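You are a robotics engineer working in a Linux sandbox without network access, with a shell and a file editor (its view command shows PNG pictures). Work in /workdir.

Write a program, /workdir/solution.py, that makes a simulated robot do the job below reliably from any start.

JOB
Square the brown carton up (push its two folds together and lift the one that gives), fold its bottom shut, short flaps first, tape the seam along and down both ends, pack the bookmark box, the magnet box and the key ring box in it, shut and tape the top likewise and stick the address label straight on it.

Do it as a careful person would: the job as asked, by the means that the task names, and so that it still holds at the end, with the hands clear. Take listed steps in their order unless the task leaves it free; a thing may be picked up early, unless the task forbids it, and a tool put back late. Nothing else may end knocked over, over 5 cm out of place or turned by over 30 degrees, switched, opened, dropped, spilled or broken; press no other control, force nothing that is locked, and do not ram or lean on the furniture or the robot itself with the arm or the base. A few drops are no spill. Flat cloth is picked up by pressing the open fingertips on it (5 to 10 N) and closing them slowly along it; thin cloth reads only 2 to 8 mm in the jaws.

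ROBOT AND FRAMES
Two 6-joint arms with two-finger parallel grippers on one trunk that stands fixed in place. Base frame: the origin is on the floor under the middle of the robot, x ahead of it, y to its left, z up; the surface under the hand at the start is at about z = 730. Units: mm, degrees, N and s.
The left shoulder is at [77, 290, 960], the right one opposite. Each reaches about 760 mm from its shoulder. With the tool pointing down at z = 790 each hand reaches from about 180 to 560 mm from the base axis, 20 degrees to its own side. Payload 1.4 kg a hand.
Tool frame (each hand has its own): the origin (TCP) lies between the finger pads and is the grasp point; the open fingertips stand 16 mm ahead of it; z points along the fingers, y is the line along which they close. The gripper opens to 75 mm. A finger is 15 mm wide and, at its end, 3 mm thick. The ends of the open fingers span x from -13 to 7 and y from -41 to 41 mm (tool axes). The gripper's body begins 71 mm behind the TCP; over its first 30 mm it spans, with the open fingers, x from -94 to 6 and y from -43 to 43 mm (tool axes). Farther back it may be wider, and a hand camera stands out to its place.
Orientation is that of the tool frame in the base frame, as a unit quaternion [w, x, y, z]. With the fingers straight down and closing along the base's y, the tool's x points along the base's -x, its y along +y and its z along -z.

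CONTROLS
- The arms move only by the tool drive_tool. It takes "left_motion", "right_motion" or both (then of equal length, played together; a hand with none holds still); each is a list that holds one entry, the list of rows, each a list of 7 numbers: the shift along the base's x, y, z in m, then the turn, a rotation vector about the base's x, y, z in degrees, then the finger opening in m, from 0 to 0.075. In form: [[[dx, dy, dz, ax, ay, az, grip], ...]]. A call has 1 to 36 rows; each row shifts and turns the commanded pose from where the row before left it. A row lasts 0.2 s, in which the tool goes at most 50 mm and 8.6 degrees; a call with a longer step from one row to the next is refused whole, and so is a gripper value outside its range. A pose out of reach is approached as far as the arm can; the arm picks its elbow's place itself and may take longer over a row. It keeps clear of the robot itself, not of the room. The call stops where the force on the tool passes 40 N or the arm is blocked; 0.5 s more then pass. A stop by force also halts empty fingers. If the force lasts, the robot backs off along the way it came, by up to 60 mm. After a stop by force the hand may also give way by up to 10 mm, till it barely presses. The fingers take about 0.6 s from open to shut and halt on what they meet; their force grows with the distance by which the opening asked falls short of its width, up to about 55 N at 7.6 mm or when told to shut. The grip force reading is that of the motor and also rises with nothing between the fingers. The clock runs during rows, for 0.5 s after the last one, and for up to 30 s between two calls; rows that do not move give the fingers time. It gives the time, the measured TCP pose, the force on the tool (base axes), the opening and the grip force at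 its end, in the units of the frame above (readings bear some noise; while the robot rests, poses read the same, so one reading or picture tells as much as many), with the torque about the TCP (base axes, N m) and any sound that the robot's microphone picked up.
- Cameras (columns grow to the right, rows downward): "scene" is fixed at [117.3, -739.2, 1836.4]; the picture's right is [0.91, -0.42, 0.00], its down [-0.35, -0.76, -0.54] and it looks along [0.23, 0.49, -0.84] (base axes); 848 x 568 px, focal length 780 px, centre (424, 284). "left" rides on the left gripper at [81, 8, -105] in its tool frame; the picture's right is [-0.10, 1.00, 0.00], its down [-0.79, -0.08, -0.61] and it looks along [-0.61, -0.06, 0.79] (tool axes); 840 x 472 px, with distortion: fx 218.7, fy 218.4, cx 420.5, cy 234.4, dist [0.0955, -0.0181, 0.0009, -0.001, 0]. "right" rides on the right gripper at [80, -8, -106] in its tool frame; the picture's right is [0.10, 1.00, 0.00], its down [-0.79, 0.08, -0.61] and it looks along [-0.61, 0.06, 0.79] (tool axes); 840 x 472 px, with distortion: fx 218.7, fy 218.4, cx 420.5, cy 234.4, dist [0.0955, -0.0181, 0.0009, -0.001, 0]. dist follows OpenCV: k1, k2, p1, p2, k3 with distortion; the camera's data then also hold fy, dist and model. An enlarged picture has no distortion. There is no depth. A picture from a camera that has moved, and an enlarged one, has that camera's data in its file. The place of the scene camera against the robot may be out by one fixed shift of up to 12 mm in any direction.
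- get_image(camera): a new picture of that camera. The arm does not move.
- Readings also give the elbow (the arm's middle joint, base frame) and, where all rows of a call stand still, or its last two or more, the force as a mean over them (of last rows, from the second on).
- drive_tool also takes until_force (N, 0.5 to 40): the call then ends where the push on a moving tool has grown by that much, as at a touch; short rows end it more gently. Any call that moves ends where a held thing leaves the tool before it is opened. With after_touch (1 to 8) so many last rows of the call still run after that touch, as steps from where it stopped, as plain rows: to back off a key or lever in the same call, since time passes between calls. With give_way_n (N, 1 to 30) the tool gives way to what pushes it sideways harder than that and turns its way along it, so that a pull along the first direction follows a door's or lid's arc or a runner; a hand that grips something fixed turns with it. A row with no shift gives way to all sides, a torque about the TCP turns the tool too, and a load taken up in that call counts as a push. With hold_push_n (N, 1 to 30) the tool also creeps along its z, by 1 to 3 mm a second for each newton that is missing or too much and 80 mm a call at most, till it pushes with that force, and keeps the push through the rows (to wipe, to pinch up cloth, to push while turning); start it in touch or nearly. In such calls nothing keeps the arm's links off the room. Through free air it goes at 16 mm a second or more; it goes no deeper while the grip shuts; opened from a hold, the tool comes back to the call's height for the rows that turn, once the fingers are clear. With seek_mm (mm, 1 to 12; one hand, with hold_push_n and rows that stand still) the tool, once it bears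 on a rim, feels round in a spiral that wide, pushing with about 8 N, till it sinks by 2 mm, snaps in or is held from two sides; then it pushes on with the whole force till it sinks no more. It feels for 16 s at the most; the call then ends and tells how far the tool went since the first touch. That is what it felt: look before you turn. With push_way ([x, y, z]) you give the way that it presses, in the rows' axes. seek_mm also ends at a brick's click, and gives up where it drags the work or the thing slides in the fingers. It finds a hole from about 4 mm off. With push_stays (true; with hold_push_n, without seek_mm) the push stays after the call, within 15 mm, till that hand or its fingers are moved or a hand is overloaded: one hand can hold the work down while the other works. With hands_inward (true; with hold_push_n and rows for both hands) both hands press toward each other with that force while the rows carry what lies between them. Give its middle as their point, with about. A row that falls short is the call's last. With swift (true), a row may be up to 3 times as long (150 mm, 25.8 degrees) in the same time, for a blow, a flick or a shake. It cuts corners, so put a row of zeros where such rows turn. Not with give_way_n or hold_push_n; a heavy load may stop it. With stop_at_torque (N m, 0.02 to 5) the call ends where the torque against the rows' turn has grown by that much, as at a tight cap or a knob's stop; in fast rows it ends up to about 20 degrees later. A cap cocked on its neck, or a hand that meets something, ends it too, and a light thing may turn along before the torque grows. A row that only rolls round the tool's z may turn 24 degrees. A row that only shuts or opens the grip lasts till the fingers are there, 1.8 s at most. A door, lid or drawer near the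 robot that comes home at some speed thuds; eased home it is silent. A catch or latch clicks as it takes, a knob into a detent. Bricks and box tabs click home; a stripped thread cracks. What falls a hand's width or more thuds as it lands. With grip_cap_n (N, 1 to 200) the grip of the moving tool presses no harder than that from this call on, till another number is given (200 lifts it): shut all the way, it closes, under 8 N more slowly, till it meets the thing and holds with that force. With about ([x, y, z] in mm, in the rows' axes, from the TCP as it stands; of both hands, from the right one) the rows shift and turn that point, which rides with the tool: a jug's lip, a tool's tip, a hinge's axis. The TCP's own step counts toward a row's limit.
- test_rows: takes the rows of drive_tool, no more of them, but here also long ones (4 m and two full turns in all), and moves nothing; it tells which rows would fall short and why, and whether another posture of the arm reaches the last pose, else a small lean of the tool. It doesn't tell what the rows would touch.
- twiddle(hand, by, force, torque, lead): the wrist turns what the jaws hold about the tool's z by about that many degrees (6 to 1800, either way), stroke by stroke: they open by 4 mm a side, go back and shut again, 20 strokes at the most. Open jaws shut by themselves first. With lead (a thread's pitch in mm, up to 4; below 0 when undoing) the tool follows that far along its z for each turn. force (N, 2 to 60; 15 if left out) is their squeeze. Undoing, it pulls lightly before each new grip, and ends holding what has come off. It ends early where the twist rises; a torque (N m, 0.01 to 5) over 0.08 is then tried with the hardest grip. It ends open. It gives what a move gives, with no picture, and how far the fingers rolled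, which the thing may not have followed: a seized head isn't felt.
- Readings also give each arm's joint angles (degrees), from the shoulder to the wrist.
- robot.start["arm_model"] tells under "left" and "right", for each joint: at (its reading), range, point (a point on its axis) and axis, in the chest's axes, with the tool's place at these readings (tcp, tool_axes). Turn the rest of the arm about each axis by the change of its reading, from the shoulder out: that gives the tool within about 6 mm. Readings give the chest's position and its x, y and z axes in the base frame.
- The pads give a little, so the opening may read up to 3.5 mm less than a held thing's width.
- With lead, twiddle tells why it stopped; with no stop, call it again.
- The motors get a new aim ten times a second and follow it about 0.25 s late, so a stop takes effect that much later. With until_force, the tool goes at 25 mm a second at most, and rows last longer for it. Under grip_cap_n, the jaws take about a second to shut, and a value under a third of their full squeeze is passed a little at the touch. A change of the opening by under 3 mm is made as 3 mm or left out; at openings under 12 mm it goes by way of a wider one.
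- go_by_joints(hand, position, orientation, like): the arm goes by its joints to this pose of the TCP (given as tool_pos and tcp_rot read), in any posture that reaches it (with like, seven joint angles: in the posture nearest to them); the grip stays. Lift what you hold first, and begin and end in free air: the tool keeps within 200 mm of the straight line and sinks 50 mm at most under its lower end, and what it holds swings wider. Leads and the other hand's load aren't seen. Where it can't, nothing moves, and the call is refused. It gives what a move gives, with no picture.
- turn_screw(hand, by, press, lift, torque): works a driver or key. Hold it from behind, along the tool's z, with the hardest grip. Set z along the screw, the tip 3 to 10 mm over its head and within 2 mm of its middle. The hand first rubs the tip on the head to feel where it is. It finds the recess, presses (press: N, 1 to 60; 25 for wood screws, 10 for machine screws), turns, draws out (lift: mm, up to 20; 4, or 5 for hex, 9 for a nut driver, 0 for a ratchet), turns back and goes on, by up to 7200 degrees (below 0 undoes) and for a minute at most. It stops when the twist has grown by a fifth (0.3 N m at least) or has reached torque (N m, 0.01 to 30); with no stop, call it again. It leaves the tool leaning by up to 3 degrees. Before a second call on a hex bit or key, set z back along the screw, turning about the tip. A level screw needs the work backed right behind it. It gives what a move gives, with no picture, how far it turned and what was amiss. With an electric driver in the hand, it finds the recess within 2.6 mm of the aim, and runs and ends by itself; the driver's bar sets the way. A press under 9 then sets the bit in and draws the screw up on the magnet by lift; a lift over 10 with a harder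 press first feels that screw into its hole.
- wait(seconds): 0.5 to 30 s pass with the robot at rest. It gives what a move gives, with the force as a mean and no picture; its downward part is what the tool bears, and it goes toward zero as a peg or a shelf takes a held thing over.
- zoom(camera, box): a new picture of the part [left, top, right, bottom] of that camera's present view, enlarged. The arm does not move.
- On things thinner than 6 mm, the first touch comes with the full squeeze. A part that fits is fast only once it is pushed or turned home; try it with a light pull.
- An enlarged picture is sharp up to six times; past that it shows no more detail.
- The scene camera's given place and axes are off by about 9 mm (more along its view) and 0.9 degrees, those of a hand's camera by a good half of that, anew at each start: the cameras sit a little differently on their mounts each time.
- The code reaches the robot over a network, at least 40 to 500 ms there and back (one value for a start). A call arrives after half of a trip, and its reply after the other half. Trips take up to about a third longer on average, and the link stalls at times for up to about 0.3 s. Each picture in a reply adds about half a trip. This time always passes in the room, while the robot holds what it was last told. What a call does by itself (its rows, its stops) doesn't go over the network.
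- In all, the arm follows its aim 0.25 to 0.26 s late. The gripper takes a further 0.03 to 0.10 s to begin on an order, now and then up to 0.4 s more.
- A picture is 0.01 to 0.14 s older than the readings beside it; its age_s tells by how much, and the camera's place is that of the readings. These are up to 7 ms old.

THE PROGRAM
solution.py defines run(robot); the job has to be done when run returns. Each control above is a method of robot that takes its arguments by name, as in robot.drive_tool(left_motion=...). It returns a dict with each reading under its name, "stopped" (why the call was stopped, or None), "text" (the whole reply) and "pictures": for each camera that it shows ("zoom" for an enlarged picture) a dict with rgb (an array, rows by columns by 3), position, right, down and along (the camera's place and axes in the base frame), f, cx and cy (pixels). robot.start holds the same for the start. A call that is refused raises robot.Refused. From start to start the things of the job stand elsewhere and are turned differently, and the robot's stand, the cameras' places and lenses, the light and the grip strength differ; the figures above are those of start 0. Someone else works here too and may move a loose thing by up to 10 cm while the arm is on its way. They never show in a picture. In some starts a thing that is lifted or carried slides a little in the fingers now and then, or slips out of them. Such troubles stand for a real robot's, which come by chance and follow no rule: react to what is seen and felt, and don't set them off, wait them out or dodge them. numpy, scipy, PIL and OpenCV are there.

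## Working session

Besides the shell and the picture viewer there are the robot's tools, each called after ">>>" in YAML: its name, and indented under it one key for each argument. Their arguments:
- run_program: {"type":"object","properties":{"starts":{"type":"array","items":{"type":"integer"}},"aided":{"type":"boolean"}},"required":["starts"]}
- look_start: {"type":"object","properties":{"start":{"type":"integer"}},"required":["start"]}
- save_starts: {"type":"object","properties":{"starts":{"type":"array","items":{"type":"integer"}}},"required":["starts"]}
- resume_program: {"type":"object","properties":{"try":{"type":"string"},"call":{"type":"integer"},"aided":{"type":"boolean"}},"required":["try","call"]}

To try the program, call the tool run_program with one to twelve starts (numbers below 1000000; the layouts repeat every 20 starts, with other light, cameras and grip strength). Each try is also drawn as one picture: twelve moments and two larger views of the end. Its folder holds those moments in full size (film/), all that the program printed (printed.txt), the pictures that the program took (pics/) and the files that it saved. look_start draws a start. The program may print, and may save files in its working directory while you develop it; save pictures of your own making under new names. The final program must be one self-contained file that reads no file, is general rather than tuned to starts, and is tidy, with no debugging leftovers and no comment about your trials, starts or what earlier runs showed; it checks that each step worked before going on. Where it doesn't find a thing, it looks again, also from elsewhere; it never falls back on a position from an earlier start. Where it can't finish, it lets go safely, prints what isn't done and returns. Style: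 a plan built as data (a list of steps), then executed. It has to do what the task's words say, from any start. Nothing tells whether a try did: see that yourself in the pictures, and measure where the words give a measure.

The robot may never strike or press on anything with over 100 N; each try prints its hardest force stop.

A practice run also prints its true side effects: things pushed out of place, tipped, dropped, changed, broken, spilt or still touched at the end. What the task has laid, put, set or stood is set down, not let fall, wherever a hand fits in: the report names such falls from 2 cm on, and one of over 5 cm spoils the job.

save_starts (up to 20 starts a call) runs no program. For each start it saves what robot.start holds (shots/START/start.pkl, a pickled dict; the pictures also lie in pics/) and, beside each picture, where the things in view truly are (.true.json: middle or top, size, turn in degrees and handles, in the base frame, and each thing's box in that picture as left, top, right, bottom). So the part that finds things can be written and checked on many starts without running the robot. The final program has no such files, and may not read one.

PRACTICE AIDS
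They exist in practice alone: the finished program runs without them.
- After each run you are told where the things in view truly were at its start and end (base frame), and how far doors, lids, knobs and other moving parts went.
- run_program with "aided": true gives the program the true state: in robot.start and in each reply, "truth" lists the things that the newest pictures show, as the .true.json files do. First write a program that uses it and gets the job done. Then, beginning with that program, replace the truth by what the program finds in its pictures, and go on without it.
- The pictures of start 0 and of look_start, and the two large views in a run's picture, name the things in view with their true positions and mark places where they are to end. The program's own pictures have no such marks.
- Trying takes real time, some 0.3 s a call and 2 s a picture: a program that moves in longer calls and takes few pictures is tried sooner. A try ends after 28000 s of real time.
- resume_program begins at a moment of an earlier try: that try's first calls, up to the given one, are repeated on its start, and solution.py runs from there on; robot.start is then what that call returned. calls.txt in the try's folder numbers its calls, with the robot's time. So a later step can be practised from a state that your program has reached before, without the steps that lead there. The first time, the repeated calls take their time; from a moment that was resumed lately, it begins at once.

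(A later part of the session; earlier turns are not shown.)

View /workdir/w/a.png

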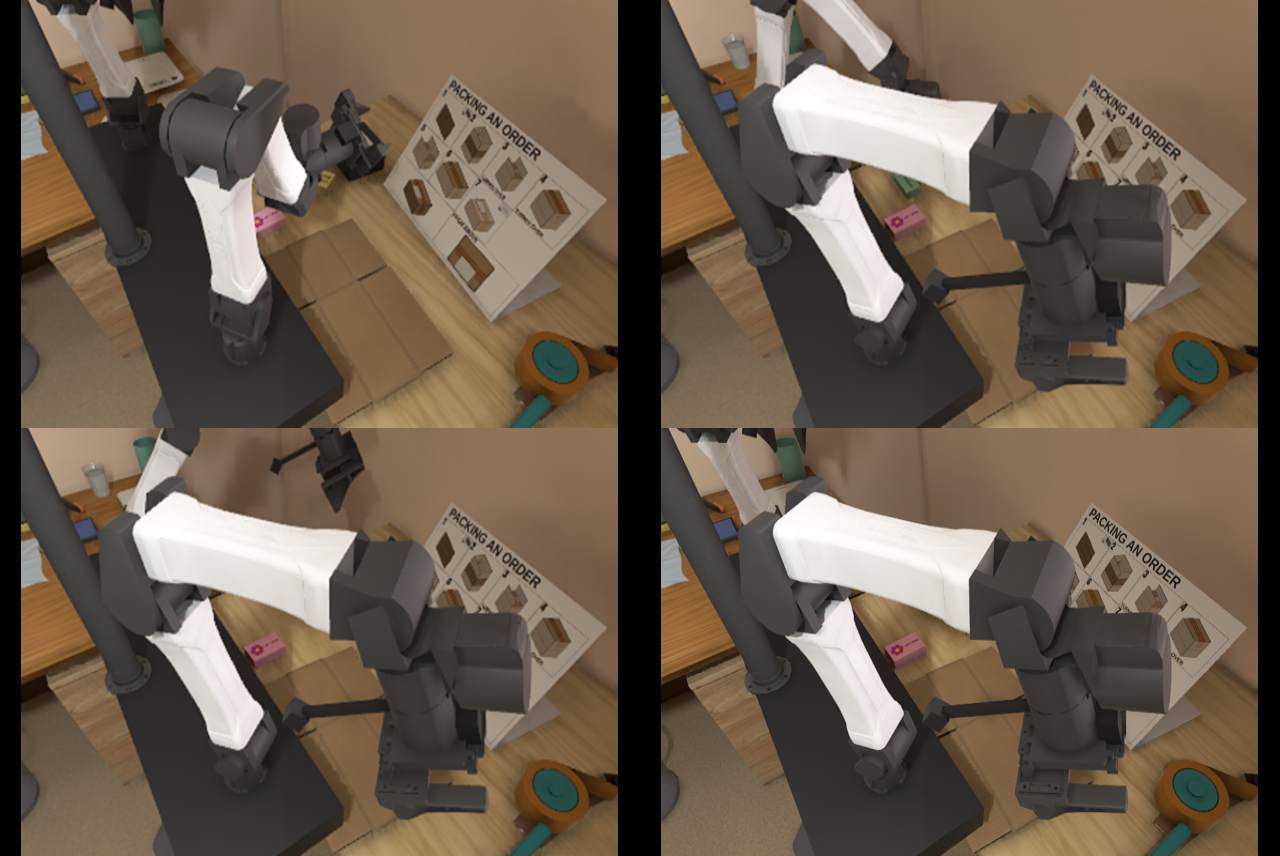

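```bash
cd /workdir/fin && sed -n '1,75p' d_things.py; awk '/^BOXES|^class Box/,/^class Gun|^FACE_UP/' d_things.py; cat e_find.py
```

```text
# ---------------------------------------------------------------- the things

def loop(*corners):
    return list(zip(corners, corners[1:] + corners[:1]))


def rectangle(x, y, half_x, half_y, z):
    return loop(*(vec(x + i * half_x, y + j * half_y, z) for i, j in ((1, 1), (1, -1), (-1, -1), (-1, 1))))


def circle(x, y, radius, z, parts=16):
    return loop(*(vec(x, y, z) + radius * rz(360 * k / parts)[:, 0] for k in range(parts)))


def cuboid(x, y, half_x, half_y, low, high):
    foot, top = rectangle(x, y, half_x, half_y, low), rectangle(x, y, half_x, half_y, high)
    return top + foot + [(a[0], b[0]) for a, b in zip(foot, top)]


@dataclass(frozen=True)
class Thing:
    """Something with a pose, edges to be seen and blocks to be kept clear of."""
    centre: np.ndarray
    rotation: np.ndarray
    spacing, weight, balance = 12, 0.0, (0, 0, 0)

    @property
    def yaw(self):
        return wrap(heading(self.rotation[:, 1]) - 90)

    def at(self, x, y, z):
        return self.centre + self.rotation @ (x, y, z)

    def placed(self, spot, yaw):
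        return replace(self, centre=at_height(spot, self.centre[2]), rotation=rz(yaw - self.yaw) @ self.rotation)

    def seen_from(self, aim):
        """The thing in the frame of a tool."""
        return replace(self, centre=(self.centre - aim.tcp) @ aim.rotation, rotation=aim.rotation.T @ self.rotation)

    def carried(self, aim):
        """A thing given in the frame of a tool, in the base frame."""
        return replace(self, centre=aim.tcp + aim.rotation @ self.centre, rotation=aim.rotation @ self.rotation)

    def aim_for(self, target, grip=0.0):
        """For a thing given in the frame of a tool: the aim that brings it to the target's pose."""
        rotation = target.rotation @ self.rotation.T
        return Aim(target.centre - rotation @ self.centre, rotation, grip)

    @cached_property
    def outline(self):
        """Points along all of its edges."""
        points = [np.linspace(a, b, 2 + int(norm(b - a) / 30)) for a, b in self.edges()]
        return np.vstack(points) @ self.rotation.T + self.centre

    @cached_property
    def bulk(self):
        return np.column_stack([self.outline, np.full(len(self.outline), 3)])

    def varied(self, name, amount):
            return replace(self, centre=self.centre + amount * np.eye(3)["xyz".index(name)])
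        if name == "yaw":
            return replace(self, rotation=rz(amount) @ self.rotation)
        return replace(self, rotation=self.rotation @ {"roll": rx, "pitch": ry, "turn": rz}[name](amount))

    def parts(self):
        return []

    def blocks(self):
        return [Block(self.at(*part.centre), self.rotation @ part.rotation, part.half) for part in self.parts()]

    def screens(self):
class Box(Thing):
    size: tuple = ()
    weight = 0.7

    @property
    def floor(self):
        return self.centre[2] - self.size[2] / 2

    def laid(self, table, spot, yaw):
        return Box(at_height(spot, table.level(spot) + self.size[2] / 2), rz(yaw), self.size)

    def parts(self):
        return [block((0, 0, 0), np.eye(3), vec(*self.size) / 2)]

    def edges(self):
        length, width, height = vec(*self.size) / 2
        return cuboid(0, 0, length, width, -height, height)


@dataclass(frozen=True)
class Gun(Thing):


# ---------------------------------------------------------------- finding things in views

Fit = namedtuple("Fit", "thing match seen")
Fit.__doc__ = "A fitted thing, the share of its visible edges that the views bear out, and their length (mm)."


def edge_samples(thing, spacing=None):
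    """For points along the thing's sharp edges: which edge each lies on, and how far along it."""
    edges = np.array(thing.edges())
    counts = np.maximum(1, np.round(np.linalg.norm(edges[:, 1] - edges[:, 0], axis=1) / (spacing or thing.spacing)))
    counts = counts.astype(int) * thing.sharp()
    return np.repeat(np.arange(len(edges)), counts), np.concatenate([(np.arange(n) + 0.5) / max(n, 1) for n in counts])


def edge_points(thing, samples):
    edges = np.array(thing.edges())[samples[0]] @ thing.rotation.T + thing.centre
    return edges[:, 0] + (edges[:, 1] - edges[:, 0]) * samples[1][:, None], unit(edges[:, 1] - edges[:, 0])


def hidden(eye, points, blocks):
    """Which points lie behind one of the blocks."""
    if not blocks:
        return np.zeros(len(points), bool)
    solids = stacked(blocks)
    start = (eye - solids.centre)[:, None] @ solids.rotation
    way = unit(points - eye) @ solids.rotation + 1e-9
    half = np.maximum(solids.half - 1.5, 0.1)[:, None]
    a, b = (-half - start) / way, (half - start) / way
    entry, leave = np.minimum(a, b).max(-1), np.maximum(a, b).min(-1)
    return ((entry < leave) & (entry > 0) & (entry < np.linalg.norm(points - eye, axis=1) - 2.5)).any(0)


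def in_picture(view, points, tangents):
    """Pixels of edge points, the edges' normals there, and pixels per mm along them."""
    pixels = view.pixels(points)
    along = view.pixels(points + tangents) - pixels + 1e-9
    return pixels, unit(along)[:, ::-1] * (1, -1), np.linalg.norm(along, axis=1)


def rough_fits(thing, views, others, spans, keep=4):
    """Tries all poses and shapes within the spans, coarsely. Gives the best few that differ."""
    def steps(name, step):
        return step * np.arange(-(spans.get(name, 0) // step), spans.get(name, 0) // step + 1)

    size = np.linalg.norm(np.reshape(thing.edges(), (-1, 3)), axis=1).max()
    shifts = np.array([(x, y, 0) for x in steps("x", 7) for y in steps("y", 7)], "f4")
    names = [name for name in spans if name not in ("x", "y")]
    results = []
    for amounts in itertools.product(*(steps(name, min(6, 600 / size) if name == "yaw" else 6) for name in names)):
        shape = thing
        for name, amount in zip(names, amounts):
            shape = shape.varied(name, amount)
        points, tangents = edge_points(shape, edge_samples(shape, 1.6 * shape.spacing))
        screens, score = shape.screens(), np.zeros(len(shifts))
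        for view in views:
            plain = ~hidden(view.centre, points, screens + (others if len(shifts) < 200 else []))
            normals = in_picture(view, points[plain], tangents[plain])[1]
            directions = np.round(np.degrees(np.arctan2(normals[:, 1], normals[:, 0])) / 22.5).astype(int) % 8
            moved = points[plain].astype("f4") + shifts[:, None]
            pixels = view.pixels(moved)
            shown = view.shows(moved, pixels)
            cell = np.where(shown[..., None], pixels / 2 + 0.5, 0).astype(int)
            score += ((view.edge_maps[directions, cell[..., 1], cell[..., 0]].astype("f4") - 0.4) * shown).sum(1)
        results += [(score[i], replace(shape, centre=shape.centre + shifts[i])) for i in np.argsort(-score)[:12]]
    chosen, samples = [], edge_samples(thing, 4 * thing.spacing)
    for _, shape in sorted(results, key=lambda result: -result[0]):
        points = edge_points(shape, samples)[0]
        if all(np.linalg.norm(points - other, axis=1).max() > 17 for _, other in chosen):
            chosen.append((shape, points))
            if len(chosen) == keep:
                break
    return [shape for shape, _ in chosen]


def edge_offsets(view, pixels, normals, reach):
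    """How far along its normal the best edge lies from each pixel, and how strong that is."""
    offsets = np.arange(-reach - 0.5, reach + 0.51, 0.5)
    grid = (pixels[:, None] + offsets[:, None] * normals[:, None]).astype("f4")
    sideways_ = (1.5 * normals[:, None, ::-1] * (1, -1)).astype("f4")
    slopes = (sum(cv2.remap(image, grid + k * sideways_, None, cv2.INTER_LINEAR) / 3 for k in (-1, 0, 1))
              for image in view.slopes)
    strength = edge_strength(*slopes, normals[:, None, :1], normals[:, None, 1:])
    peaks = (strength[:, 1:-1] >= strength[:, :-2]) & (strength[:, 1:-1] >= strength[:, 2:])
    strength = strength[:, 1:-1] * peaks
    pick = (strength * np.exp(-(offsets[1:-1] / reach) ** 2 / 2)).argmax(1)
    return offsets[1:-1][pick], strength[np.arange(len(pick)), pick]


def refine(thing, views, others, names, reaches=(7, 6, 5, 4, 3, 3, 2.5, 2, 2)):
    """Draws the thing's edges onto those in the views, by varying the named values."""
    match = seen = 0
    for reach in reaches:
        samples = edge_samples(thing)
        points, tangents = edge_points(thing, samples)
        moved = [edge_points(thing.varied(name, 0.1), samples)[0] for name in names]
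        screens, rows, found = thing.screens() + others, [], []
        for view in views:
            pixels, normals, scale = in_picture(view, points, tangents)
            use = view.shows(points, pixels) & (scale > 0.15) & ~hidden(view.centre, points, screens)
            if use.any():
                slopes = [((view.pixels(p[use]) - pixels[use]) * normals[use]).sum(1) / 0.1 for p in moved]
                rows.append(np.reshape(slopes, (len(names), use.sum())).T)
                found.append(edge_offsets(view, pixels[use], normals[use], reach))
        if not rows:
            return Fit(thing, 0, 0)
        rows, (offset, strength) = np.vstack(rows), np.hstack(found)
        change = np.zeros(len(names))
        for _ in range(4):
            weight = strength ** 2 / (1 + ((offset - rows @ change) / (0.4 * reach)) ** 2)
            change = np.linalg.solve(rows.T @ (rows * weight[:, None]) + 0.05 * np.eye(len(names)), rows.T @ (weight * offset))
        for name, amount in zip(names, change):
            thing = thing.varied(name, amount)
        match, seen = float(np.mean(np.minimum(strength / 0.45, 1) ** 2)), len(offset) * thing.spacing
    return Fit(thing, match, seen)


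def worth(fit):
    return (fit.match - 0.3) * fit.seen if fit.seen else -math.inf


def locate(thing, views, others, spans, free=()):
    """The best fit of a thing within the spans; the values named in free are only refined."""
    names = list(dict.fromkeys([*spans, *free]))
    fits = [refine(rough, views, others, names) for rough in rough_fits(thing, views, others, spans)]
    return max(fits, key=worth)


def colours_from_above(views, sheet):
    """Each view's colours on a level sheet, and where it looks down on that steeply enough."""
    points = sheet_points(sheet)
    for view in views:
        colours, valid = view.sample(view.colours(), points)
        valid &= unit(view.centre - points)[..., 2] > 0.5
        valid &= ~hidden(view.centre, points.reshape(-1, 3), ROBOT_BODY).reshape(valid.shape)
        yield view, colours, valid


def table_tints(views):
    """For each camera: how it renders the colour of the table."""
    sheet, tints = from_above(TABLE_Z, 10, 520, 310, 150, -650), {}
    for hand in HANDS:
        colours = np.vstack([c[valid] for view, c, valid in colours_from_above(views, sheet) if view.hand == hand])
        tints[hand] = np.median(colours[colours[:, 0] > np.median(colours[:, 0])], 0)
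    return tints


def coloured(hue):
    """A test for one colour, given as its difference from the table's."""
    def likeness(colours):
        return np.clip(2 - 2.5 * np.linalg.norm(colours[..., 1:] - hue, axis=-1) / norm(hue), 0, 1)
    return likeness


def white_on_dark(colours):
    return np.clip(colours[..., 0] + 0.6, -0.7, 0.7) * coloured(vec(-0.14, -0.26))(colours)


def spot(views, tints, z, likeness, shapes, yaws, near=None, step=3):
    """Where shapes (outline and weight, the later ones on top) best cover a colour, seen from above."""
    sheet = from_above(z, step, left=560)
    total = count = 0
    for view, colours, valid in colours_from_above(views, sheet):
        total, count = total + likeness(colours - tints[view.hand]) * valid, count + valid
    image, points = (total / np.maximum(count, 1)).astype("f4"), sheet_points(sheet)
    allowed = True if near is None else np.linalg.norm(points[..., :2] - near[:2], axis=-1) < 170
    radius = int(max(np.linalg.norm(np.array(outline)[:, 0, :2], axis=1).max() for outline, _ in shapes) / step) + 2

    def answer(yaw):
        kernel = np.zeros((2 * radius + 1,) * 2, "f4")
        for outline, weight in shapes:
            corners = radius - (np.array(outline)[:, 0] @ rz(yaw).T)[:, 1::-1] / step
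            cv2.fillPoly(kernel, [np.round(corners * 8).astype("i4")], weight, shift=3)
        cover = cv2.filter2D(image, -1, kernel / kernel[kernel > 0].sum(), borderType=cv2.BORDER_CONSTANT) * allowed
        return float(cover.max()), points.reshape(-1, 3)[cover.argmax()], yaw

    return max(map(answer, yaws), key=lambda result: result[0])


BOXES = {"bookmark box": ((160, 42, 24), vec(-0.34, -0.05)),
         "magnet box": ((110, 55, 32), vec(-0.06, 0.17)),
         "key ring box": ((85, 52, 28), vec(0.18, -0.37))}
TEAL = vec(-0.8, -0.25)
NEARBY = {"x": 7, "y": 7, "yaw": 6}


def find_box(name, views, tints, others, near=None, floor=TABLE_Z):
    size, hue = BOXES[name]
    shapes = [(rectangle(0, 0, size[0] / 2 + 12, size[1] / 2 + 12, 0), -0.5), (rectangle(0, 0, size[0] / 2, size[1] / 2, 0), 1)]
    cover, place, yaw = spot(views, tints, floor + 0.7 * size[2], coloured(hue), shapes, range(-90, 90, 15), near)
    box = Box(at_height(place, floor + size[2] / 2), rz(yaw), size)
    return locate(box, views, others, {"x": 21, "y": 21, "yaw": 90}) if cover > 0.2 else Fit(box, 0, 0)


def find_gun(views, tints, others):
    """Looks for the gun on either of its sides, and standing on the rim of its roll."""
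    fits = []
    for over, side, height in ((FACE_UP, 1, 50), (FACE_DOWN, -1, 42)):
        hub = GUN_HUB[0], side * GUN_HUB[1]
        shapes = [(circle(*hub, 50, 0), -1), (circle(*hub, 36, 0), 1), (rectangle(-88, -17 * side, 64, 13, 0), 1)]
        shapes += [(loop(*(vec(x, -y, 0) for x, y in GUN_PLATE)), -0.5)] * (over == FACE_DOWN)
        cover, place, yaw = spot(views, tints, TABLE_Z + height, coloured(TEAL), shapes, range(-180, 180, 5))
        gun = resting_gun(place, yaw, over)
        fits.append(locate(gun, views, others, {"x": 21, "y": 21, "yaw": 18}) if cover > 0.08 else Fit(gun, 0, 0))
    if max(fit.match for fit in fits) < 0.7:
        fits += [locate(resting_gun(fit.thing.centre, fit.thing.yaw, ON_RIM), views, others, {"x": 49, "y": 49, "yaw": 36})
                 for fit in fits if fit.seen]
    return max(fits, key=worth)


def find_feeder(views, tints, others, near=None):
    shapes = [(rectangle(25, 0, 59, 60, 0), -1.5), (rectangle(0, 0, *LABEL_HALF, 0), 1)]
    cover, place, yaw = spot(views, tints, TABLE_Z + 75, white_on_dark, shapes, range(-80, 81, 5), near)
    feeder = Feeder(place, rz(yaw))
    return locate(feeder, views, others, NEARBY) if cover > 0.2 else Fit(feeder, 0, 0)


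def find_leaflet(views, face):
    """Fits the leaflet's outline, starting from points on its face."""
    middle = np.median(face, 0)
    normal = np.linalg.svd(face - face.mean(0), full_matrices=False)[2][2]
    rotation = rz(wrap(heading(normal), 0, 180))
    foot = middle - rotation @ ry(30)[:, 2] * (middle[2] - TABLE_Z) / cos_sin(30)[0]
    options = [Leaflet(foot + rotation @ (0, shift, 0), rotation) for shift in range(-140, 141, 8)]
    fits = [refine(leaflet, views, ROBOT_BODY, (), (4,)) for leaflet in options]
    return refine(max(fits, key=lambda fit: fit.match).thing, views, ROBOT_BODY, ("x", "y", "z", "yaw"))


def find_table(views, others):
    return locate(Table(vec(200, 270, TABLE_Z), np.eye(3)), views, others, {"x": 160, "y": 140}, ["yaw"])


def likely_shapes(carton):
    """What may have become of the carton when it was left to itself."""
    if not carton.upright:
        return [carton] if carton.under > 45 else [carton.sheared(shear) for shear in (FLAT_SHEAR, 14, 30, 46, 62, 80)]
    loose = carton.sprung()
    shapes = [carton] + [loose] * (loose.flaps != carton.flaps)
    if carton.under < 45 and carton.flap("far") < 25:
        shapes += [replace(loose, shear=shear).placed(carton.centre, carton.yaw + (carton.shear - shear) / 2)
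                   for shear in (52, 64, 76, 88, 102) if abs(shear - carton.shear) > 6]
    return shapes


def find_carton(guesses, views, others):
    """Looks widely round the guesses, whatever the carton's shear and flaps may have become."""
    fits = [locate(shape, views, others, {"x": 112, "y": 112, "yaw": 30}, ["shear"]) for guess in guesses for shape in likely_shapes(guess)]
    carton = max(fits, key=worth).thing
    if carton.upright and not carton.taped:
        for side in ("near", "far", *HANDS):
            if side not in HANDS or carton.flap("far") < 25:
                carton = locate(carton.folded(**{side: 42}), views, others, {side: 48}).thing
        fits.append(locate(carton, views, others, {**NEARBY, "shear": 12}, SIDES))
    return max(fits, key=worth)


def find_flat_carton(views, others):
    carton = Carton(vec(400, -240, 0), ry(-90), FLAT_SHEAR).resting()
    return locate(carton, views, others, {"x": 170, "y": 190, "yaw": 50})
```

```bash
cd /workdir/runs && grep -H "PRINT.*left the tool\|PRINT.*has moved" 0[89]*/log.txt 10[02]*/log.txt | sed 's/log.txt:PRINT//' | cut -c1-130 | awk '{k=$0; if(k!=p) print; p=k}' | tail -70
```

```text
081_start2/ About to square the carton up: the carton has moved.
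081_start3/ Trying to set the boxes aside: stopped in row 4 (left hand): the held thing left the tool.
082_start3/ About to square the carton up: the carton has moved.
082_start3/ About to fold the bottom's long flaps: the carton has moved.
082_start7/ About to fold the bottom's long flaps: the carton has moved.
085_start2/ About to set the boxes aside: the key ring box has moved.
086_start2/ About to fold the top's long flaps: the carton has moved.
087_start12/ About to set the boxes aside: the bookmark box has moved.
087_start12/ About to fold the bottom's short flaps: the carton has moved.
087_start12/ About to fold the bottom's long flaps: the carton has moved.
089_start12/ Trying to set the boxes aside: stopped in row 19 (left hand): the held thing left the tool.
089_start12/ About to set the boxes aside: the magnet box has moved.
089_start12/ Trying to tape the bottom: stopped in row 2 (right hand): the held thing left the tool.
089_start2/ About to fold the bottom's long flaps: the carton has moved.
089_start2/ About to fold the top's long flaps: the carton has moved.
089_start6/ About to fold the bottom's long flaps: the carton has moved.
089_start7/ About to fold the bottom's long flaps: the carton has moved.
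090_start11/ About to check the bottom's tape: the carton has moved.
090_start14/ Trying to set the boxes aside: stopped in row 5 (left hand): the held thing left the tool.
090_start14/ About to check the bottom's tape: the carton has moved.
090_start16/ About to stand it on its bottom: the carton has moved.
090_start8/ About to pack the key ring box: the key ring box has moved.
090_start9/ Trying to square the carton up: stopped in row 3 (right hand): the held thing left the tool.
091_start17/ About to set the boxes aside: the bookmark box has moved.
091_start19/ About to set the boxes aside: the magnet box has moved.
092_start18/ Trying to set the boxes aside: stopped in row 7 (left hand): the held thing left the tool.
094_start18/ About to set the boxes aside: the key ring box has moved.
095_start18/ About to set the boxes aside: the key ring box has moved.
095_start4/ Trying to square the carton up: stopped in row 2 (right hand): the held thing left the tool.
096_start39/ About to square the carton up: the carton has moved.
097_start22/ About to pack the key ring box: the key ring box has moved.
097_start30/ About to pack the bookmark box: the bookmark box has moved.
097_start33/ About to fold the top's long flaps: the carton has moved.
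098_start23/ About to square the carton up: the carton has moved.
098_start23/ Trying to pack the key ring box: stopped in row 6 (right hand): the held thing left the tool.
098_start26/ Trying to pack the key ring box: stopped in row 7 (right hand): the held thing left the tool.
098_start31/ Trying to tape the bottom: stopped in row 31 (right hand): the held thing left the tool.
098_start32/ About to set the boxes aside: the bookmark box has moved.
099_start0/ Trying to tape the bottom: stopped (injected): the held thing left the tool.
099_start1/ Trying to tape the bottom: stopped (injected): the held thing left the tool.
099_start15/ Trying to tape the bottom: stopped (injected): the held thing left the tool.
099_start16/ Trying to tape the bottom: stopped (injected): the held thing left the tool.
099_start17/ Trying to tape the bottom: stopped (injected): the held thing left the tool.
099_start2/ About to fold the bottom's long flaps: the carton has moved.
099_start2/ Trying to tape the bottom: stopped (injected): the held thing left the tool.
099_start5/ Trying to tape the bottom: stopped (injected): the held thing left the tool.
100_start41/ About to square the carton up: the carton has moved.
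100_start47/ Trying to pack the magnet box: stopped in row 5 (right hand): the held thing left the tool.
100_start53/ About to pack the key ring box: the key ring box has moved.
100_start56/ About to set the boxes aside: the magnet box has moved.
100_start57/ About to stick the label on: the carton has moved.
102_start80/ Trying to tape the bottom: stopped in row 13 (right hand): the held thing left the tool.
102_start80/ Trying to pack the bookmark box: stopped in row 6 (right hand): the held thing left the tool.
102_start84/ About to set the boxes aside: the bookmark box has moved.
102_start86/ Trying to set the boxes aside: stopped in row 7 (left hand): the held thing left the tool.
102_start86/ About to set the boxes aside: the bookmark box has moved.
102_start86/ Trying to set the boxes aside: stopped in row 8 (left hand): the held thing left the tool.
102_start88/ About to pack the bookmark box: the carton has moved.
102_start95/ About to set the boxes aside: the key ring box has moved.
```

```bash
cd /workdir/dev && cat hook.py | head -120; grep -h "  see \(bookmark\|magnet\|key\)" ../runs/09[6-9]*/log.txt ../runs/10[0-2]*/log.txt | python3 -c "
import sys,re,collections
H=collections.defaultdict(lambda:[0,0])
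for l in sys.stdin:
    m=re.search(r'm([0-9.]+)/(\d+).*err\[(-?\d+),(-?\d+),(-?\d+)\]',l)
    if m:
        bad=max(abs(int(m[k])) for k in (3,4,5))>9
        H[int(float(m[1])*25)/25][bad]+=1
for k in sorted(H): print(k,H[k])
"
```

```text
# ======================= DEV HOOKS =======================
import pickle, time, base64, zlib, traceback, copy, builtins, sys, types
np.set_printoptions(precision=1, suppress=True, linewidth=200)
_log = open('log.txt', 'w')
def log(*a): builtins.print(*a, file=_log, flush=True)
class Spy:
    def __init__(s, rb):
        s.rb, s.start, s.Refused, s.n, s.truth, s.r, s.pics = rb, rb.start, rb.Refused, 0, {}, rb.start, 0
        s.note(rb.start)
    def note(s, r):
        for t in r.get('truth', []): s.truth[t['name'].replace('brown carton ', '')] = t
    def __getattr__(s, name):
        def call(**k):
            r = getattr(s.rb, name)(**k); s.n += 1; s.note(r)
            if name in ('get_image', 'zoom'): s.pics += 1; return r
            s.r = r
            extra = [(l if 'out of reach' in l else l.split(';')[0][:110]) for l in r['text'].split('\n') if l and not l.startswith(('stops so far', 'left_', 'right_', 'time_s', 'chest', 'left joints', 'right joints'))]
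            f = sys._getframe(1); names = []
            while f:
                if f.f_code.co_name not in ('send', '<lambda>', 'run', '<module>', 'follow') and 'solution' in f.f_code.co_filename: names.append(f'{f.f_code.co_name}:{f.f_lineno}' if f.f_code.co_name not in ('move', 'travel', 'grip', 'settle', 'feel_down') else f.f_code.co_name[0])
                f = f.f_back
            hs = [h for h in HANDS if h + '_motion' in k]
            def true(h):
                q = vec(*r[h + '_joint angles'])[[0, 1, 3, 4, 5, 6]]; p, R = RIG[0][h].pose(q + RIG[0][h].model.error(q))
                if h == RIGHT and names[1:] and names[1].split(':')[0] in ('roll', 'climb'): c = RIG[0].things[CARTON]; return (p + R @ RIG[0][h].cargo.at(*GUN_ROLLER) - c.at(0, 0, 52.7)) @ c.rotation
                return p + R @ TIP
            def lag(h):
                if norm(r[h + '_contact_force']) < 7: return ''
                return ' d' + str(np.round(RIG[0][h].sent[0] + 1000 * np.sum(k[h + '_motion'][0], 0)[:3] - r[h + '_tool_pos']).astype(int).tolist())
            log(f'#{s.n}', '/'.join([n for n in names if len(n) > 1][:1] + [n for n in names if len(n) == 1][-1:]), *[f'{h[0].upper()}{true(h).round().astype(int).tolist()} F{np.round(r[h + "_contact_force"]).astype(int).tolist()} g{r[h + "_finger_gap"]:.0f}{lag(h)}'.replace(', ', ',') for h in hs], s.state(), *(['>>'] + extra if extra else []))
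            return r
        return call
    def state(s):
        T = s.truth; f = lambda n: (f'{T[n]["now"]:.0f}' if n in T else '?')
        o = (f'c{np.round(s.carton()[0]).astype(int).tolist()}'.replace(', ', ',') + ' w' + f('left wall') if 'left wall' in T else '') + ''.join(' ' + e[0] + ':' + ','.join(f(f'{a} {e} flap') for a in ('left', 'right', 'front', 'back')) for e in ('bottom', 'top') if 'left wall' in T)
        o = o.replace('-0,', '0,').replace('-0 ', '0 ')
        if o == getattr(s, 'last', None): return ''
        s.last = o; return o
    def carton(s):
        T = s.truth
        if 'right wall' in T: return ((vec(*T['left wall']['centre']) + T['right wall']['centre']) / 2,)
        return (vec(*T['left wall']['centre']),)
RIG = []; SPY = []; _views = open('views.pkl', 'wb')
_rig_init, _view_init = Rig.__init__, View.__init__
def _ri(self, robot): _rig_init(self, robot); RIG[:] = [self]
def _vi(self, rig, hand):
    _view_init(self, rig, hand); self.number = SPY[0].pics
    pickle.dump(dict({k: v for k, v in self.__dict__.items() if k not in ('rgb', 'free_range')}, truth=dict(SPY[0].truth), call=SPY[0].n), _views); _views.flush()
Rig.__init__, View.__init__ = _ri, _vi
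class Pk(pickle.Pickler):
    def persistent_id(s, o):
        if isinstance(o, Spy): return 'robot'
        if isinstance(o, View): return 'view'
        if o is _Job: return 'class _Job'
        if isinstance(o, type) and globals().get(o.__name__) is o and o.__module__ not in ('builtins', 'numpy'): return 'class ' + o.__name__
class Un(pickle.Unpickler):
    def persistent_load(s, i): return SPY[0] if i == 'robot' else None if i == 'view' else globals()[i[6:]]
def dump(o, name):
    with open(name, 'wb') as f: Pk(f).dump(o)
def undump(b):
    import io
    return Un(io.BytesIO(b)).load()
def upgrade(job):
    for k, v in dict(hold=None, labelled=False, fold_force=17, holding=False, sealed=False, loads={}, lost=set(), last_seen=None).items(): job.__dict__.setdefault(k, v)
    return job
_sight = Job.sight_load
def _sl(self, hand, cameras, *more):
    arm = self.rig[hand]; a = arm.cargo; name = self.loads[hand].name
    if not globals().get('DRY'): dump(self, f'load{SPY[0].pics + len(cameras):03d}.pkl')
    try: _sight(self, hand, cameras, *more)
    finally:
        b = arm.cargo; p = GUN_ROLLER if name == GUN else vec(0, 0, 0); T = SPY[0].truth if SPY[0] else {}
        log(f'  load {name.split()[0]} p{SPY[0] and SPY[0].pics} shift{(b.at(*p) - a.at(*p)).round(1).tolist()} turn{turn_of(a.rotation.T @ b.rotation).round(1).tolist()}', truth_error(name, b.carried(arm.here()), T))
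Job.sight_load = _sl
def spy(robot): SPY[:] = [Spy(robot)]; return SPY[0]
_accept = Job.accept
def truth_error(name, thing, T):
    try:
        if name == CARTON:
            W = np.array([T[n + ' wall']['centre'] for n in ('left', 'right', 'back') if n + ' wall' in T], float)
            M = np.array([thing.at(*thing.wall(s)[0]) for s in SIDES]); E = M[cdist(W, M).argmin(1)] - W
            return f'err{E.mean(0).round().astype(int).tolist()}~{np.abs(E - E.mean(0)).max():.0f} sh{thing.shear:.0f} fl{np.round(thing.flaps).astype(int).tolist()}'
        t = T[{GUN: 'teal tape gun', FEEDER: 'address label', LABEL: 'address label'}.get(name, name)]
        return f'err{(thing.centre - t["centre"]).round().astype(int).tolist()} {wrap(thing.yaw - t["yaw"], 0, 90):.1f}'
    except Exception as e: return '?'
def _acc(self, name, fit, *a):
    ok = _accept(self, name, fit, *a); t = fit.thing
    log(f'  see {name.split()[0]} p{SPY[0].pics} m{fit.match:.2f}/{fit.seen} {t.centre.round().astype(int).tolist()} y{t.yaw:.0f} {truth_error(name, t, SPY[0].truth)}'.replace(', ', ','), '' if ok else 'REJECTED')
    if not globals().get('DRY'): dump(dict(name=name, fit=fit, things=self.things, pics=SPY[0].pics, models={h: self.rig[h].model for h in HANDS}), f'fit{SPY[0].pics:03d}.pkl') if SPY[0].pics > 25 or RESUME else None
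    return ok
Job.accept = _acc
RESUME = globals().get('RESUME'); STOP = globals().get('STOP', 999); TRIES = globals().get('DEV_TRIES', TRIES)
def print(*a): log('PRINT', *a)
_attempt, _run, _Job = attempt, run, Job
def attempt(job, step):
    if job.rig.heard: log('HEARD', *job.rig.heard); job.rig.heard.clear()
    k = [id(s) for s in PLAN].index(id(step)); first = RESUME[0] if RESUME else 0
    if k < first or k > STOP: return True
    t = time.process_time(); log(f'== {k} {step.words}')
    try: ok = _attempt(job, step)
    except Exception: log(traceback.format_exc()[-900:]); raise
    log(f'== {k} {"done" if ok else "FAILED"} call {SPY[0].n + (RESUME[2] if RESUME else 0)} cpu {time.process_time() - t:.0f}')
    if ok: dump(job, f'state{k + 1:02d}_{SPY[0].n + (RESUME[2] if RESUME else 0)}.pkl')
    return ok
def run(robot):
    global Job
    robot = spy(robot)
    if RESUME:
        job = undump(zlib.decompress(base64.b64decode(RESUME[1]))); RIG[:] = [job.rig]; Job = lambda robot: job; upgrade(job)
        if globals().get('PATCH'): PATCH(job)
    _run(robot)
0.2 [0, 1]
0.32 [0, 1]
0.36 [0, 3]
0.4 [0, 4]
0.44 [0, 4]
0.48 [1, 6]
0.52 [0, 11]
0.56 [1, 14]
0.6 [1, 7]
0.64 [4, 5]
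0.68 [3, 3]
0.72 [6, 0]
0.76 [12, 2]
0.8 [20, 2]
0.84 [31, 3]
0.88 [74, 8]
0.92 [96, 7]
0.96 [189, 4]
1.0 [259, 2]
```

```bash
cd /workdir/dev && python3 - <<'E'
from ed import sub
sub('d','''        return Box(at_height(spot, table.level(spot) + self.size[2] / 2), rz(yaw), self.size)
''','''        return Box(at_height(spot, table.level(spot) + self.size[2] / 2), rz(yaw), self.size)

    def facing(self, yaw):
        """The same box, with that end as its front which points more nearly that way."""
        return self.varied("turn", 180 * (abs(wrap(self.yaw - yaw)) > 90))
''')
sub('e','''def find_gun(views''','''def find_fallen_box(box, views, others):
    """Looks round a poor fit for the box on its side, on top of something, or propped against it."""
    fits = []
    for width, height in itertools.permutations(box.size[1:]):
        flat = Box(at_height(box.centre, box.floor + height / 2), rz(box.yaw), (box.size[0], width, height))
        fits.append(locate(flat, views, others, {"x": 21, "y": 21, "yaw": 18}))
        for rise, pitch, roll in ((12, 0, 0), (28, 0, 0), (20, 17, 0), (20, -17, 0), (12, 0, 30), (12, 0, -30)):
            guess = flat.varied("z", rise).varied("pitch", pitch).varied("roll", roll)
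            fit = locate(guess, views, others, {"x": 28, "y": 28, "yaw": 18}, ("z", "pitch", "roll"))
            if fit.thing.floor > flat.floor + 6:
                fits.append(fit._replace(match=fit.match - 0.04))
    return max(fits, key=worth)


def find_gun(views''')
E
cat > /tmp/c4.py <<'E'
import sys; sys.path.insert(0,'/workdir/dev')
from off import *
import time
print=builtins.print
job=upgrade(obj('102_start86','state01')); mod.RIG[:]=[job.rig]
name='bookmark box'; job.things[name]=job.things[name].placed(vec(404,132,0),-85)
V=shots('102_start86',range(27,34)); print(V[0].truth[name])
ims=[]
for k in (1,2,3,4):
    f=job.search(name,V[:k]); t=time.time(); g=find_fallen_box(f.thing,V[:k],job.screens(name))
    print(k,round(f.match,2),f.thing.centre,round(g.match,2),g.thing.centre,g.thing.size,g.thing.rotation[2]*57,g.thing.yaw,time.time()-t)
for v in V[:4]:
    im=drawn(v,[g.thing]); c=v.pixels(g.thing.centre[None])[0].astype(int); ims.append(cv2.resize(im[max(0,c[1]-80):c[1]+80,c[0]-100:c[0]+100],(500,400)))
save(tile(ims,2))
E
python3 /tmp/c4.py
```

```text
{'name': 'bookmark box', 'centre': [387.0, 123.0, 770.0], 'size': [160.0, 42.0, 24.0], 'yaw': -85.0, 'tilt': 20, 'foot_top_z': [730.0, 810.0]}
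1 0.65 [401.9  97.4 742. ] 0.92 [380.4 124.2 780.6] (160, 42, 24) [ 6.8 18.3 53.5] -77.64563297877552 0.7972042560577393
2 0.53 [381.9  98.6 742. ] 0.93 [383.7 123.6 773.4] (160, 42, 24) [18.3  5.8 53.7] -82.74403975898507 1.2852327823638916
3 0.59 [397.1 122.7 742. ] 0.92 [384.  123.  772.1] (160, 42, 24) [17.7  6.2 53.8] -82.64191313060616 1.7165942192077637
4 0.56 [388.1 122.3 742. ] 0.91 [384.  122.9 772.2] (160, 42, 24) [17.9  7.8 53.5] -82.36608577177573 2.315556526184082
```

View /workdir/w/a.png

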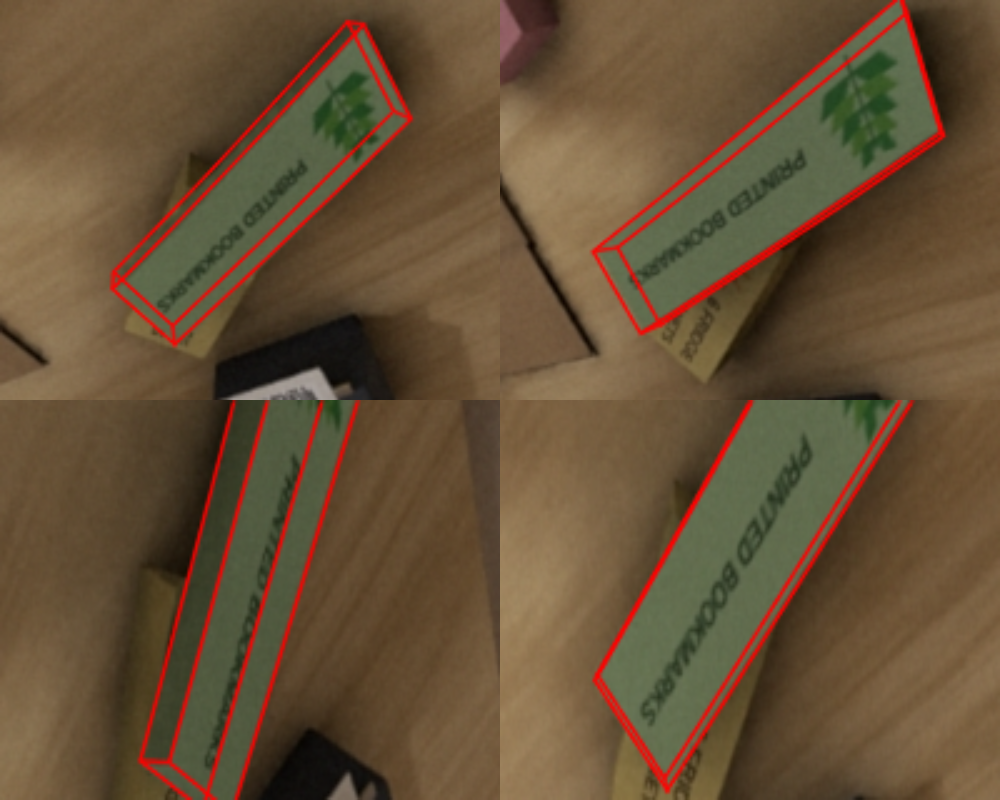

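```bash
cd /workdir/dev && python3 - <<'E'
from ed import sub
sub('f','''            return max((find_box(name, views, self.tints, others, near, floor) for floor in floors), key=worth)
''','''            fit = max((find_box(name, views, self.tints, others, near, floor) for floor in floors), key=worth)
            doubtful = last is not None and len(views) > 1 and 0 < fit.match < 0.85
            return max(fit, find_fallen_box(fit.thing, views, others), key=worth) if doubtful else fit
''')
sub('f','''            thing = fit.thing
            if name in BOXES and name in self.things:
                thing = thing.placed(thing.centre, wrap(thing.yaw, self.things[name].yaw, 180))
            self.things[name] = thing
            self.last_seen = thing if name == CARTON else self.last_seen
''','''            self.things[name] = fit.thing.facing(self.things[name].yaw) if name in BOXES and name in self.things else fit.thing
            self.last_seen = fit.thing if name == CARTON else self.last_seen
''')
sub('f','''        for (eye, target), doubt in itertools.zip_longest(sights(), (0.14, 0.08, 0.04), fillvalue=0):
''','''        doubts = (1 if name in self.lost else 0.14, 0.08, 0.04)  # one view can't tell how a fallen thing lies
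        for (eye, target), doubt in itertools.zip_longest(sights(), doubts, fillvalue=0):
''')
sub('f','''        self.loads, self.lost = {}, set()
''','''        self.loads = {}  # by hand
        self.lost = {}  # for each thing that has slipped out and is not yet found, the hand that had it
''')
sub('z','''            job.lost.add((load.name, hand))
''','''            job.lost[load.name] = hand
''')
sub('z','''    for name, hand in sorted(job.lost):
        job.find(name, hand)
        job.lost.remove((name, hand))
''','''    for name, hand in list(job.lost.items()):
        job.find(name, hand, afresh=True)
        del job.lost[name]
''')
sub('z','''job.holding, job.lost = False, set()''','''job.holding, job.lost = False, {}''')
sub('z','''    """After a trouble: frees the hands, looks at the carton anew, and fetches a tape gun that has strayed."""
    free_hands(job, [LABEL])
    if job.gun_home is not None and not job.holding:
        job.find(CARTON, RIGHT, afresh=True)
''','''    """After a trouble: frees the hands, looks at the carton anew, and sees to a box or tape gun that has fallen badly."""
    free_hands(job, [LABEL])
    if job.gun_home is not None and not job.holding:
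        job.find(CARTON, RIGHT, afresh=True)
    for name in [name for name in BOXES if name in job.things]:
        if job.things[name].propped(job.things["table"]) and not lies_in(job.carton, job.things[name]):
            lay_flat(job, name)
''')
sub('d','''    def facing(self, yaw):''','''    def propped(self, table):
        return self.floor > table.level(self.centre) + 6 or self.rotation[2, 2] < 0.99

    def facing(self, yaw):''')
sub('z','''    ways = [[here, here.back(back), here.back(back).up(up)] for back in (50, 25, 0) for up in (50, 20, 0)]
    way = best(ways, lambda aims, floor: min(arm.solve(aim)[1] for aim in aims[1:]), 0)[0]
''','''    outs = [here.back(back).moved((ahead, 0, 0)) for back, ahead in ((50, 0), (25, 0), (0, 0), (0, 15))]
    ways = [[here, out, out.up(up)] for out in outs for up in (50, 20, 0)]
    way = best(ways, lambda aims, floor: min(map(arm.freedom, aims[1:])), 0)[0]
''')
sub('b','''    def torques(self, q, aim):''','''    def freedom(self, aim):
        """Above zero where neither the joints' limits nor the robot's own body keep the hand from an aim."""
        q, margin = self.solve(aim)
        return margin if q is None else min(margin, self.room(q, aim.grip, self.bulk(q, aim.grip), OWN_BODY) - 4)

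    def torques(self, q, aim):''')
sub('g','''    height = box.floor + GRASP_HEIGHT - 0.1 * abs(grasp.tilt) + LEAN_LIFT * abs(grasp.lean) + grasp.rise
''','''    height = GRASP_HEIGHT - box.size[2] / 2 - 0.1 * abs(grasp.tilt) + LEAN_LIFT * abs(grasp.lean) + grasp.rise
''')
sub('g','''Aim(at_height(box.at(grasp.offset, 0, 0), height), rotation,''','''Aim(box.at(grasp.offset, 0, height), rotation,''')
sub('g','''    rig.move({hand: aim.up(38)})
''','''    rig.move({hand: aim.moved((box.size[2] + 8) * box.rotation[:, 2])})
''')
sub('g','''grasp).up(60).gripping(75.0)})
    box = job''','''grasp).up(job.things[name].size[2] + 32).gripping(75.0)})
    box = job''')
sub('g','''def pass_on(job, hand, name, handy):
    """Has a hand lay a box at a place that is handy for the other hand."""
    spots = nearest_first(both_ways(25, 5), both_ways(20, 3), (0, 25, 50))
    places = (job.things[name].laid(job.things["table"], vec(350 + x, y, 0), yaw * SIDE[hand]) for x, y, yaw in spots)
    places = list(itertools.islice((place for place in places if job.space(place, name) > 22 and handy(place)), 12))
    move, margin = best_move(job, hand, name, [place.placed(place.centre, place.yaw + flip) for place in places for flip in (0, 180)])
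    if margin < 2:
        raise Trouble(f"the {name} can't be taken where it lies")
    move_box(job, hand, name, *move)
''','''def pass_on(job, hand, name, handy):
    """Has a hand lay a box at a place that is handy for the other hand, by as wide a margin as can be had."""
    spots = nearest_first(both_ways(18, 7), both_ways(15, 4), (0, 20, 40, 60))
    spots = [job.things[name].laid(job.things["table"], vec(350 + x, y, 0), yaw * SIDE[hand]) for x, y, yaw in spots]
    for wanted in (14, 10, 6):
        places = itertools.islice((place for place in spots if job.space(place, name) > wanted + 8 and handy(place, wanted)), 30)
        move, margin = best_move(job, hand, name, [place.varied("turn", flip) for place in places for flip in (0, 180)])
        if margin >= wanted / 3:
            return move_box(job, hand, name, *move)
    raise Trouble(f"the {name} can't be taken where it lies")


def pass_to_left(job, name):
    pass_on(job, RIGHT, name, lambda place, wanted: any(box_grasps(job, LEFT, name, place, wanted - 2)))


def lay_flat(job, name):
    """Takes a fallen box off what it has come to lie on."""
    moves = staging(job, [name])
    if moves:
        move_box(job, LEFT, *moves[0])
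    else:
        pass_to_left(job, name)
''')
sub('g','''            pass_on(job, RIGHT, name, lambda place: any(box_grasps(job, LEFT, name, place, 12)))
''','''            pass_to_left(job, name)
''')
sub('g','''    return [place.placed(place.centre, place.yaw + flip) for place in places for flip in (0, 180)]''','''    return [place.varied("turn", flip) for place in places for flip in (0, 180)]''')
sub('l','''def packing_grasp(name):''','''def packing_grasp(name, box):''')
sub('l','''BOXES[name][0][2] - 23)''','''box.size[2] - 23)''')
sub('l','''def berthed(carton, name, up=0):''','''def berthed(carton, name, size, up=0):''')
sub('l','''    berth, size = BERTHS[name], BOXES[name][0]
''','''    berth = BERTHS[name]
''')
sub('l','''    return abs(across) < 75''','''    return carton.upright and abs(across) < 75''')
sub('l','''box.placed(box.centre, wrap(box.yaw, heading(box.centre - SHOULDER[RIGHT]), 180))''','''box.facing(heading(box.centre - SHOULDER[RIGHT]))''')
sub('l','''    least = grasp_ease(job, RIGHT, name, box, packing_grasp(name), floor)
    return min(least, job.rig.ease([{RIGHT: box_aim(box, packing_grasp(name)).up(130)}], [name], floor))''','''    least = grasp_ease(job, RIGHT, name, box, packing_grasp(name, box), floor)
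    return min(least, job.rig.ease([{RIGHT: box_aim(box, packing_grasp(name, box)).up(130)}], [name], floor))''')
sub('l','''berthed(job.carton, name, up), grip)''','''berthed(job.carton, name, held.size, up), grip)''')
sub('l','''berthed(job.carton, name))''','''berthed(job.carton, name, held.size))''')
sub('l','''lambda place: handing_ease(job, name, place, 14) > 14)''','''lambda place, wanted: handing_ease(job, name, place, wanted) > wanted)''')
sub('l','''pick_box(job, RIGHT, name, packing_grasp(name))''','''pick_box(job, RIGHT, name, packing_grasp(name, job.things[name]))''')
sub('k','''    target = choose((job.carton.placed(vec(400 + x, -50 + y, 0), 78 + yaw) for x, y, yaw in spots),
                    partial(turning_ease, job), "turn the carton over", enough=10, least=-2)
''','''    target = choose((job.carton.placed(vec(400 + x, -50 + y, 0), 78 + yaw) for x, y, yaw in spots),
                    partial(sure_turning_ease, job), "turn the carton over", enough=10, least=-6)
''')
sub('k','''def set_sideways(job):''','''def sure_turning_ease(job, carton, floor):
    """The same, allowing for a carton that ends a few degrees off."""
    least = math.inf
    for off, grace in ((0, 0), (-3, 5), (3, 5)):
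        least = min(least, grace + turning_ease(job, carton.varied("yaw", off), floor - grace)) if least > floor else least
    return least


def set_sideways(job):''')
sub('k','''    rig = job.rig
    (push_tool, _)''','''    if not job.carton.upright:
        return
    rig = job.rig
    (push_tool, _)''')
E
grep -n "def level" -A4 ../fin/d_things.py; cd ../runs; grep -h -B3 "PRINT About.*has moved" 09[6-8]*/log.txt 10[02]*/log.txt | grep -c .; python3 - <<'E'
import glob,re
for f in sorted(glob.glob('/workdir/runs/*/log.txt')):
    if int(f.split('/')[3][:3])<85: continue
    last={}; prev={}
    for l in open(f):
        m=re.match(r'  see (\w+) p\d+ m\S+ \[(-?\d+),(-?\d+),(-?\d+)\] y(-?\d+)',l)
        if m and 'REJ' not in l: prev[m[1]]=last.get(m[1]); last[m[1]]=[int(m[k]) for k in (2,3,4,5)]
        m=re.match(r'PRINT About to (.*): the (\w+).* has moved',l)
        if m and prev.get(m[2]):
            a,b=prev[m[2]],last[m[2]]; print(f.split('/')[3],m[1][:25],m[2],a,[y-x for x,y in zip(a,b)])
E
```

```text
116:    def level(self, point):
117-        """The height of the top under a point."""
118-        x, y, _ = (point - self.centre) @ self.rotation
119-        return TABLE_Z + 30 * (x < 200 and y > 10)
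120-
89
085_start2 set the boxes aside key [297, 5, 744, 3] [0, -54, 0, -5]
086_start2 fold the top's long flaps carton [433, -97, 783, 49] [-9, -9, 0, -3]
087_start12 set the boxes aside bookmark [362, 8, 742, -95] [88, 23, 0, 1]
087_start12 fold the bottom's short f carton [374, -59, 861, 34] [21, -9, 0, -11]
087_start12 fold the bottom's long fl carton [414, -104, 861, 45] [13, -23, 0, -30]
089_start12 set the boxes aside magnet [562, 2, 746, -50] [-60, 69, 0, 0]
089_start2 fold the bottom's long fl carton [418, -102, 861, 46] [-55, -15, 0, -5]
089_start2 fold the top's long flaps carton [422, -97, 783, 46] [-22, -31, 0, -3]
089_start6 fold the bottom's long fl carton [384, -70, 861, 7] [-22, -52, 0, 31]
089_start6 fold the bottom's long fl carton [349, -134, 861, 38] [-5, -11, 0, -6]
089_start7 fold the bottom's long fl carton [402, -109, 861, 45] [-27, -21, 0, -9]
090_start11 check the bottom's tape carton [416, -96, 861, 46] [-3, -11, 0, 4]
090_start14 check the bottom's tape carton [415, -100, 861, 45] [-1, -10, 0, 4]
090_start16 stand it on its bottom carton [349, -259, 813, -107] [-5, 4, 20, 0]
090_start8 pack the key ring box key [355, -3, 744, 0] [57, 72, 0, -179]
091_start17 set the boxes aside bookmark [563, 93, 742, 78] [16, 7, 0, 0]
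091_start19 set the boxes aside magnet [533, 87, 746, -44] [-24, -10, 0, -2]
091_start19 set the boxes aside magnet [509, 77, 746, -46] [14, 11, 0, 2]
094_start18 set the boxes aside key [250, -81, 744, 53] [87, 46, 0, -3]
095_start18 set the boxes aside key [250, -81, 744, 53] [33, 87, 0, -1]
096_start39 square the carton up carton [522, -118, 784, -29] [-9, -7, -24, 0]
097_start22 pack the key ring box key [279, 312, 774, 0] [79, 56, 0, 3]
097_start30 pack the bookmark box bookmark [352, 0, 742, 25] [96, -2, 0, -1]
097_start33 fold the top's long flaps carton [417, -102, 783, 46] [-11, 14, 0, 31]
098_start23 square the carton up carton [396, -234, 738, 0] [29, 0, -1, 4]
098_start23 square the carton up carton [425, -234, 737, 4] [-32, -1, 0, -4]
098_start32 set the boxes aside bookmark [362, 9, 742, -95] [83, -7, 0, 1]
099_start2 fold the bottom's long fl carton [378, -79, 861, -1] [-8, -3, 0, -5]
099_start2 fold the bottom's long fl carton [370, -82, 861, -6] [7, 5, 0, 5]
100_start41 square the carton up carton [336, -215, 738, -3] [19, -4, 0, 0]
100_start53 pack the key ring box key [352, 0, 744, 0] [33, 50, 0, 0]
100_start56 set the boxes aside magnet [561, -94, 746, -72] [24, -48, 0, 0]
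100_start57 stick the label on carton [427, -171, 783, 48] [-56, -33, 0, 8]
100_start57 stick the label on carton [367, -204, 783, 57] [-17, -50, 0, 18]
102_start84 set the boxes aside bookmark [254, 107, 742, 64] [80, -17, 0, 2]
102_start86 set the boxes aside bookmark [389, 121, 742, -81] [-8, -8, 0, -6]
102_start86 set the boxes aside bookmark [381, 113, 742, -87] [16, 10, 0, 9]
102_start86 set the boxes aside bookmark [396, 125, 742, -74] [15, -27, 0, 6]
102_start88 pack the bookmark box carton [395, -186, 783, 16] [-22, 32, 0, 0]
102_start95 set the boxes aside key [435, 16, 744, -3] [81, 30, 0, 3]
```

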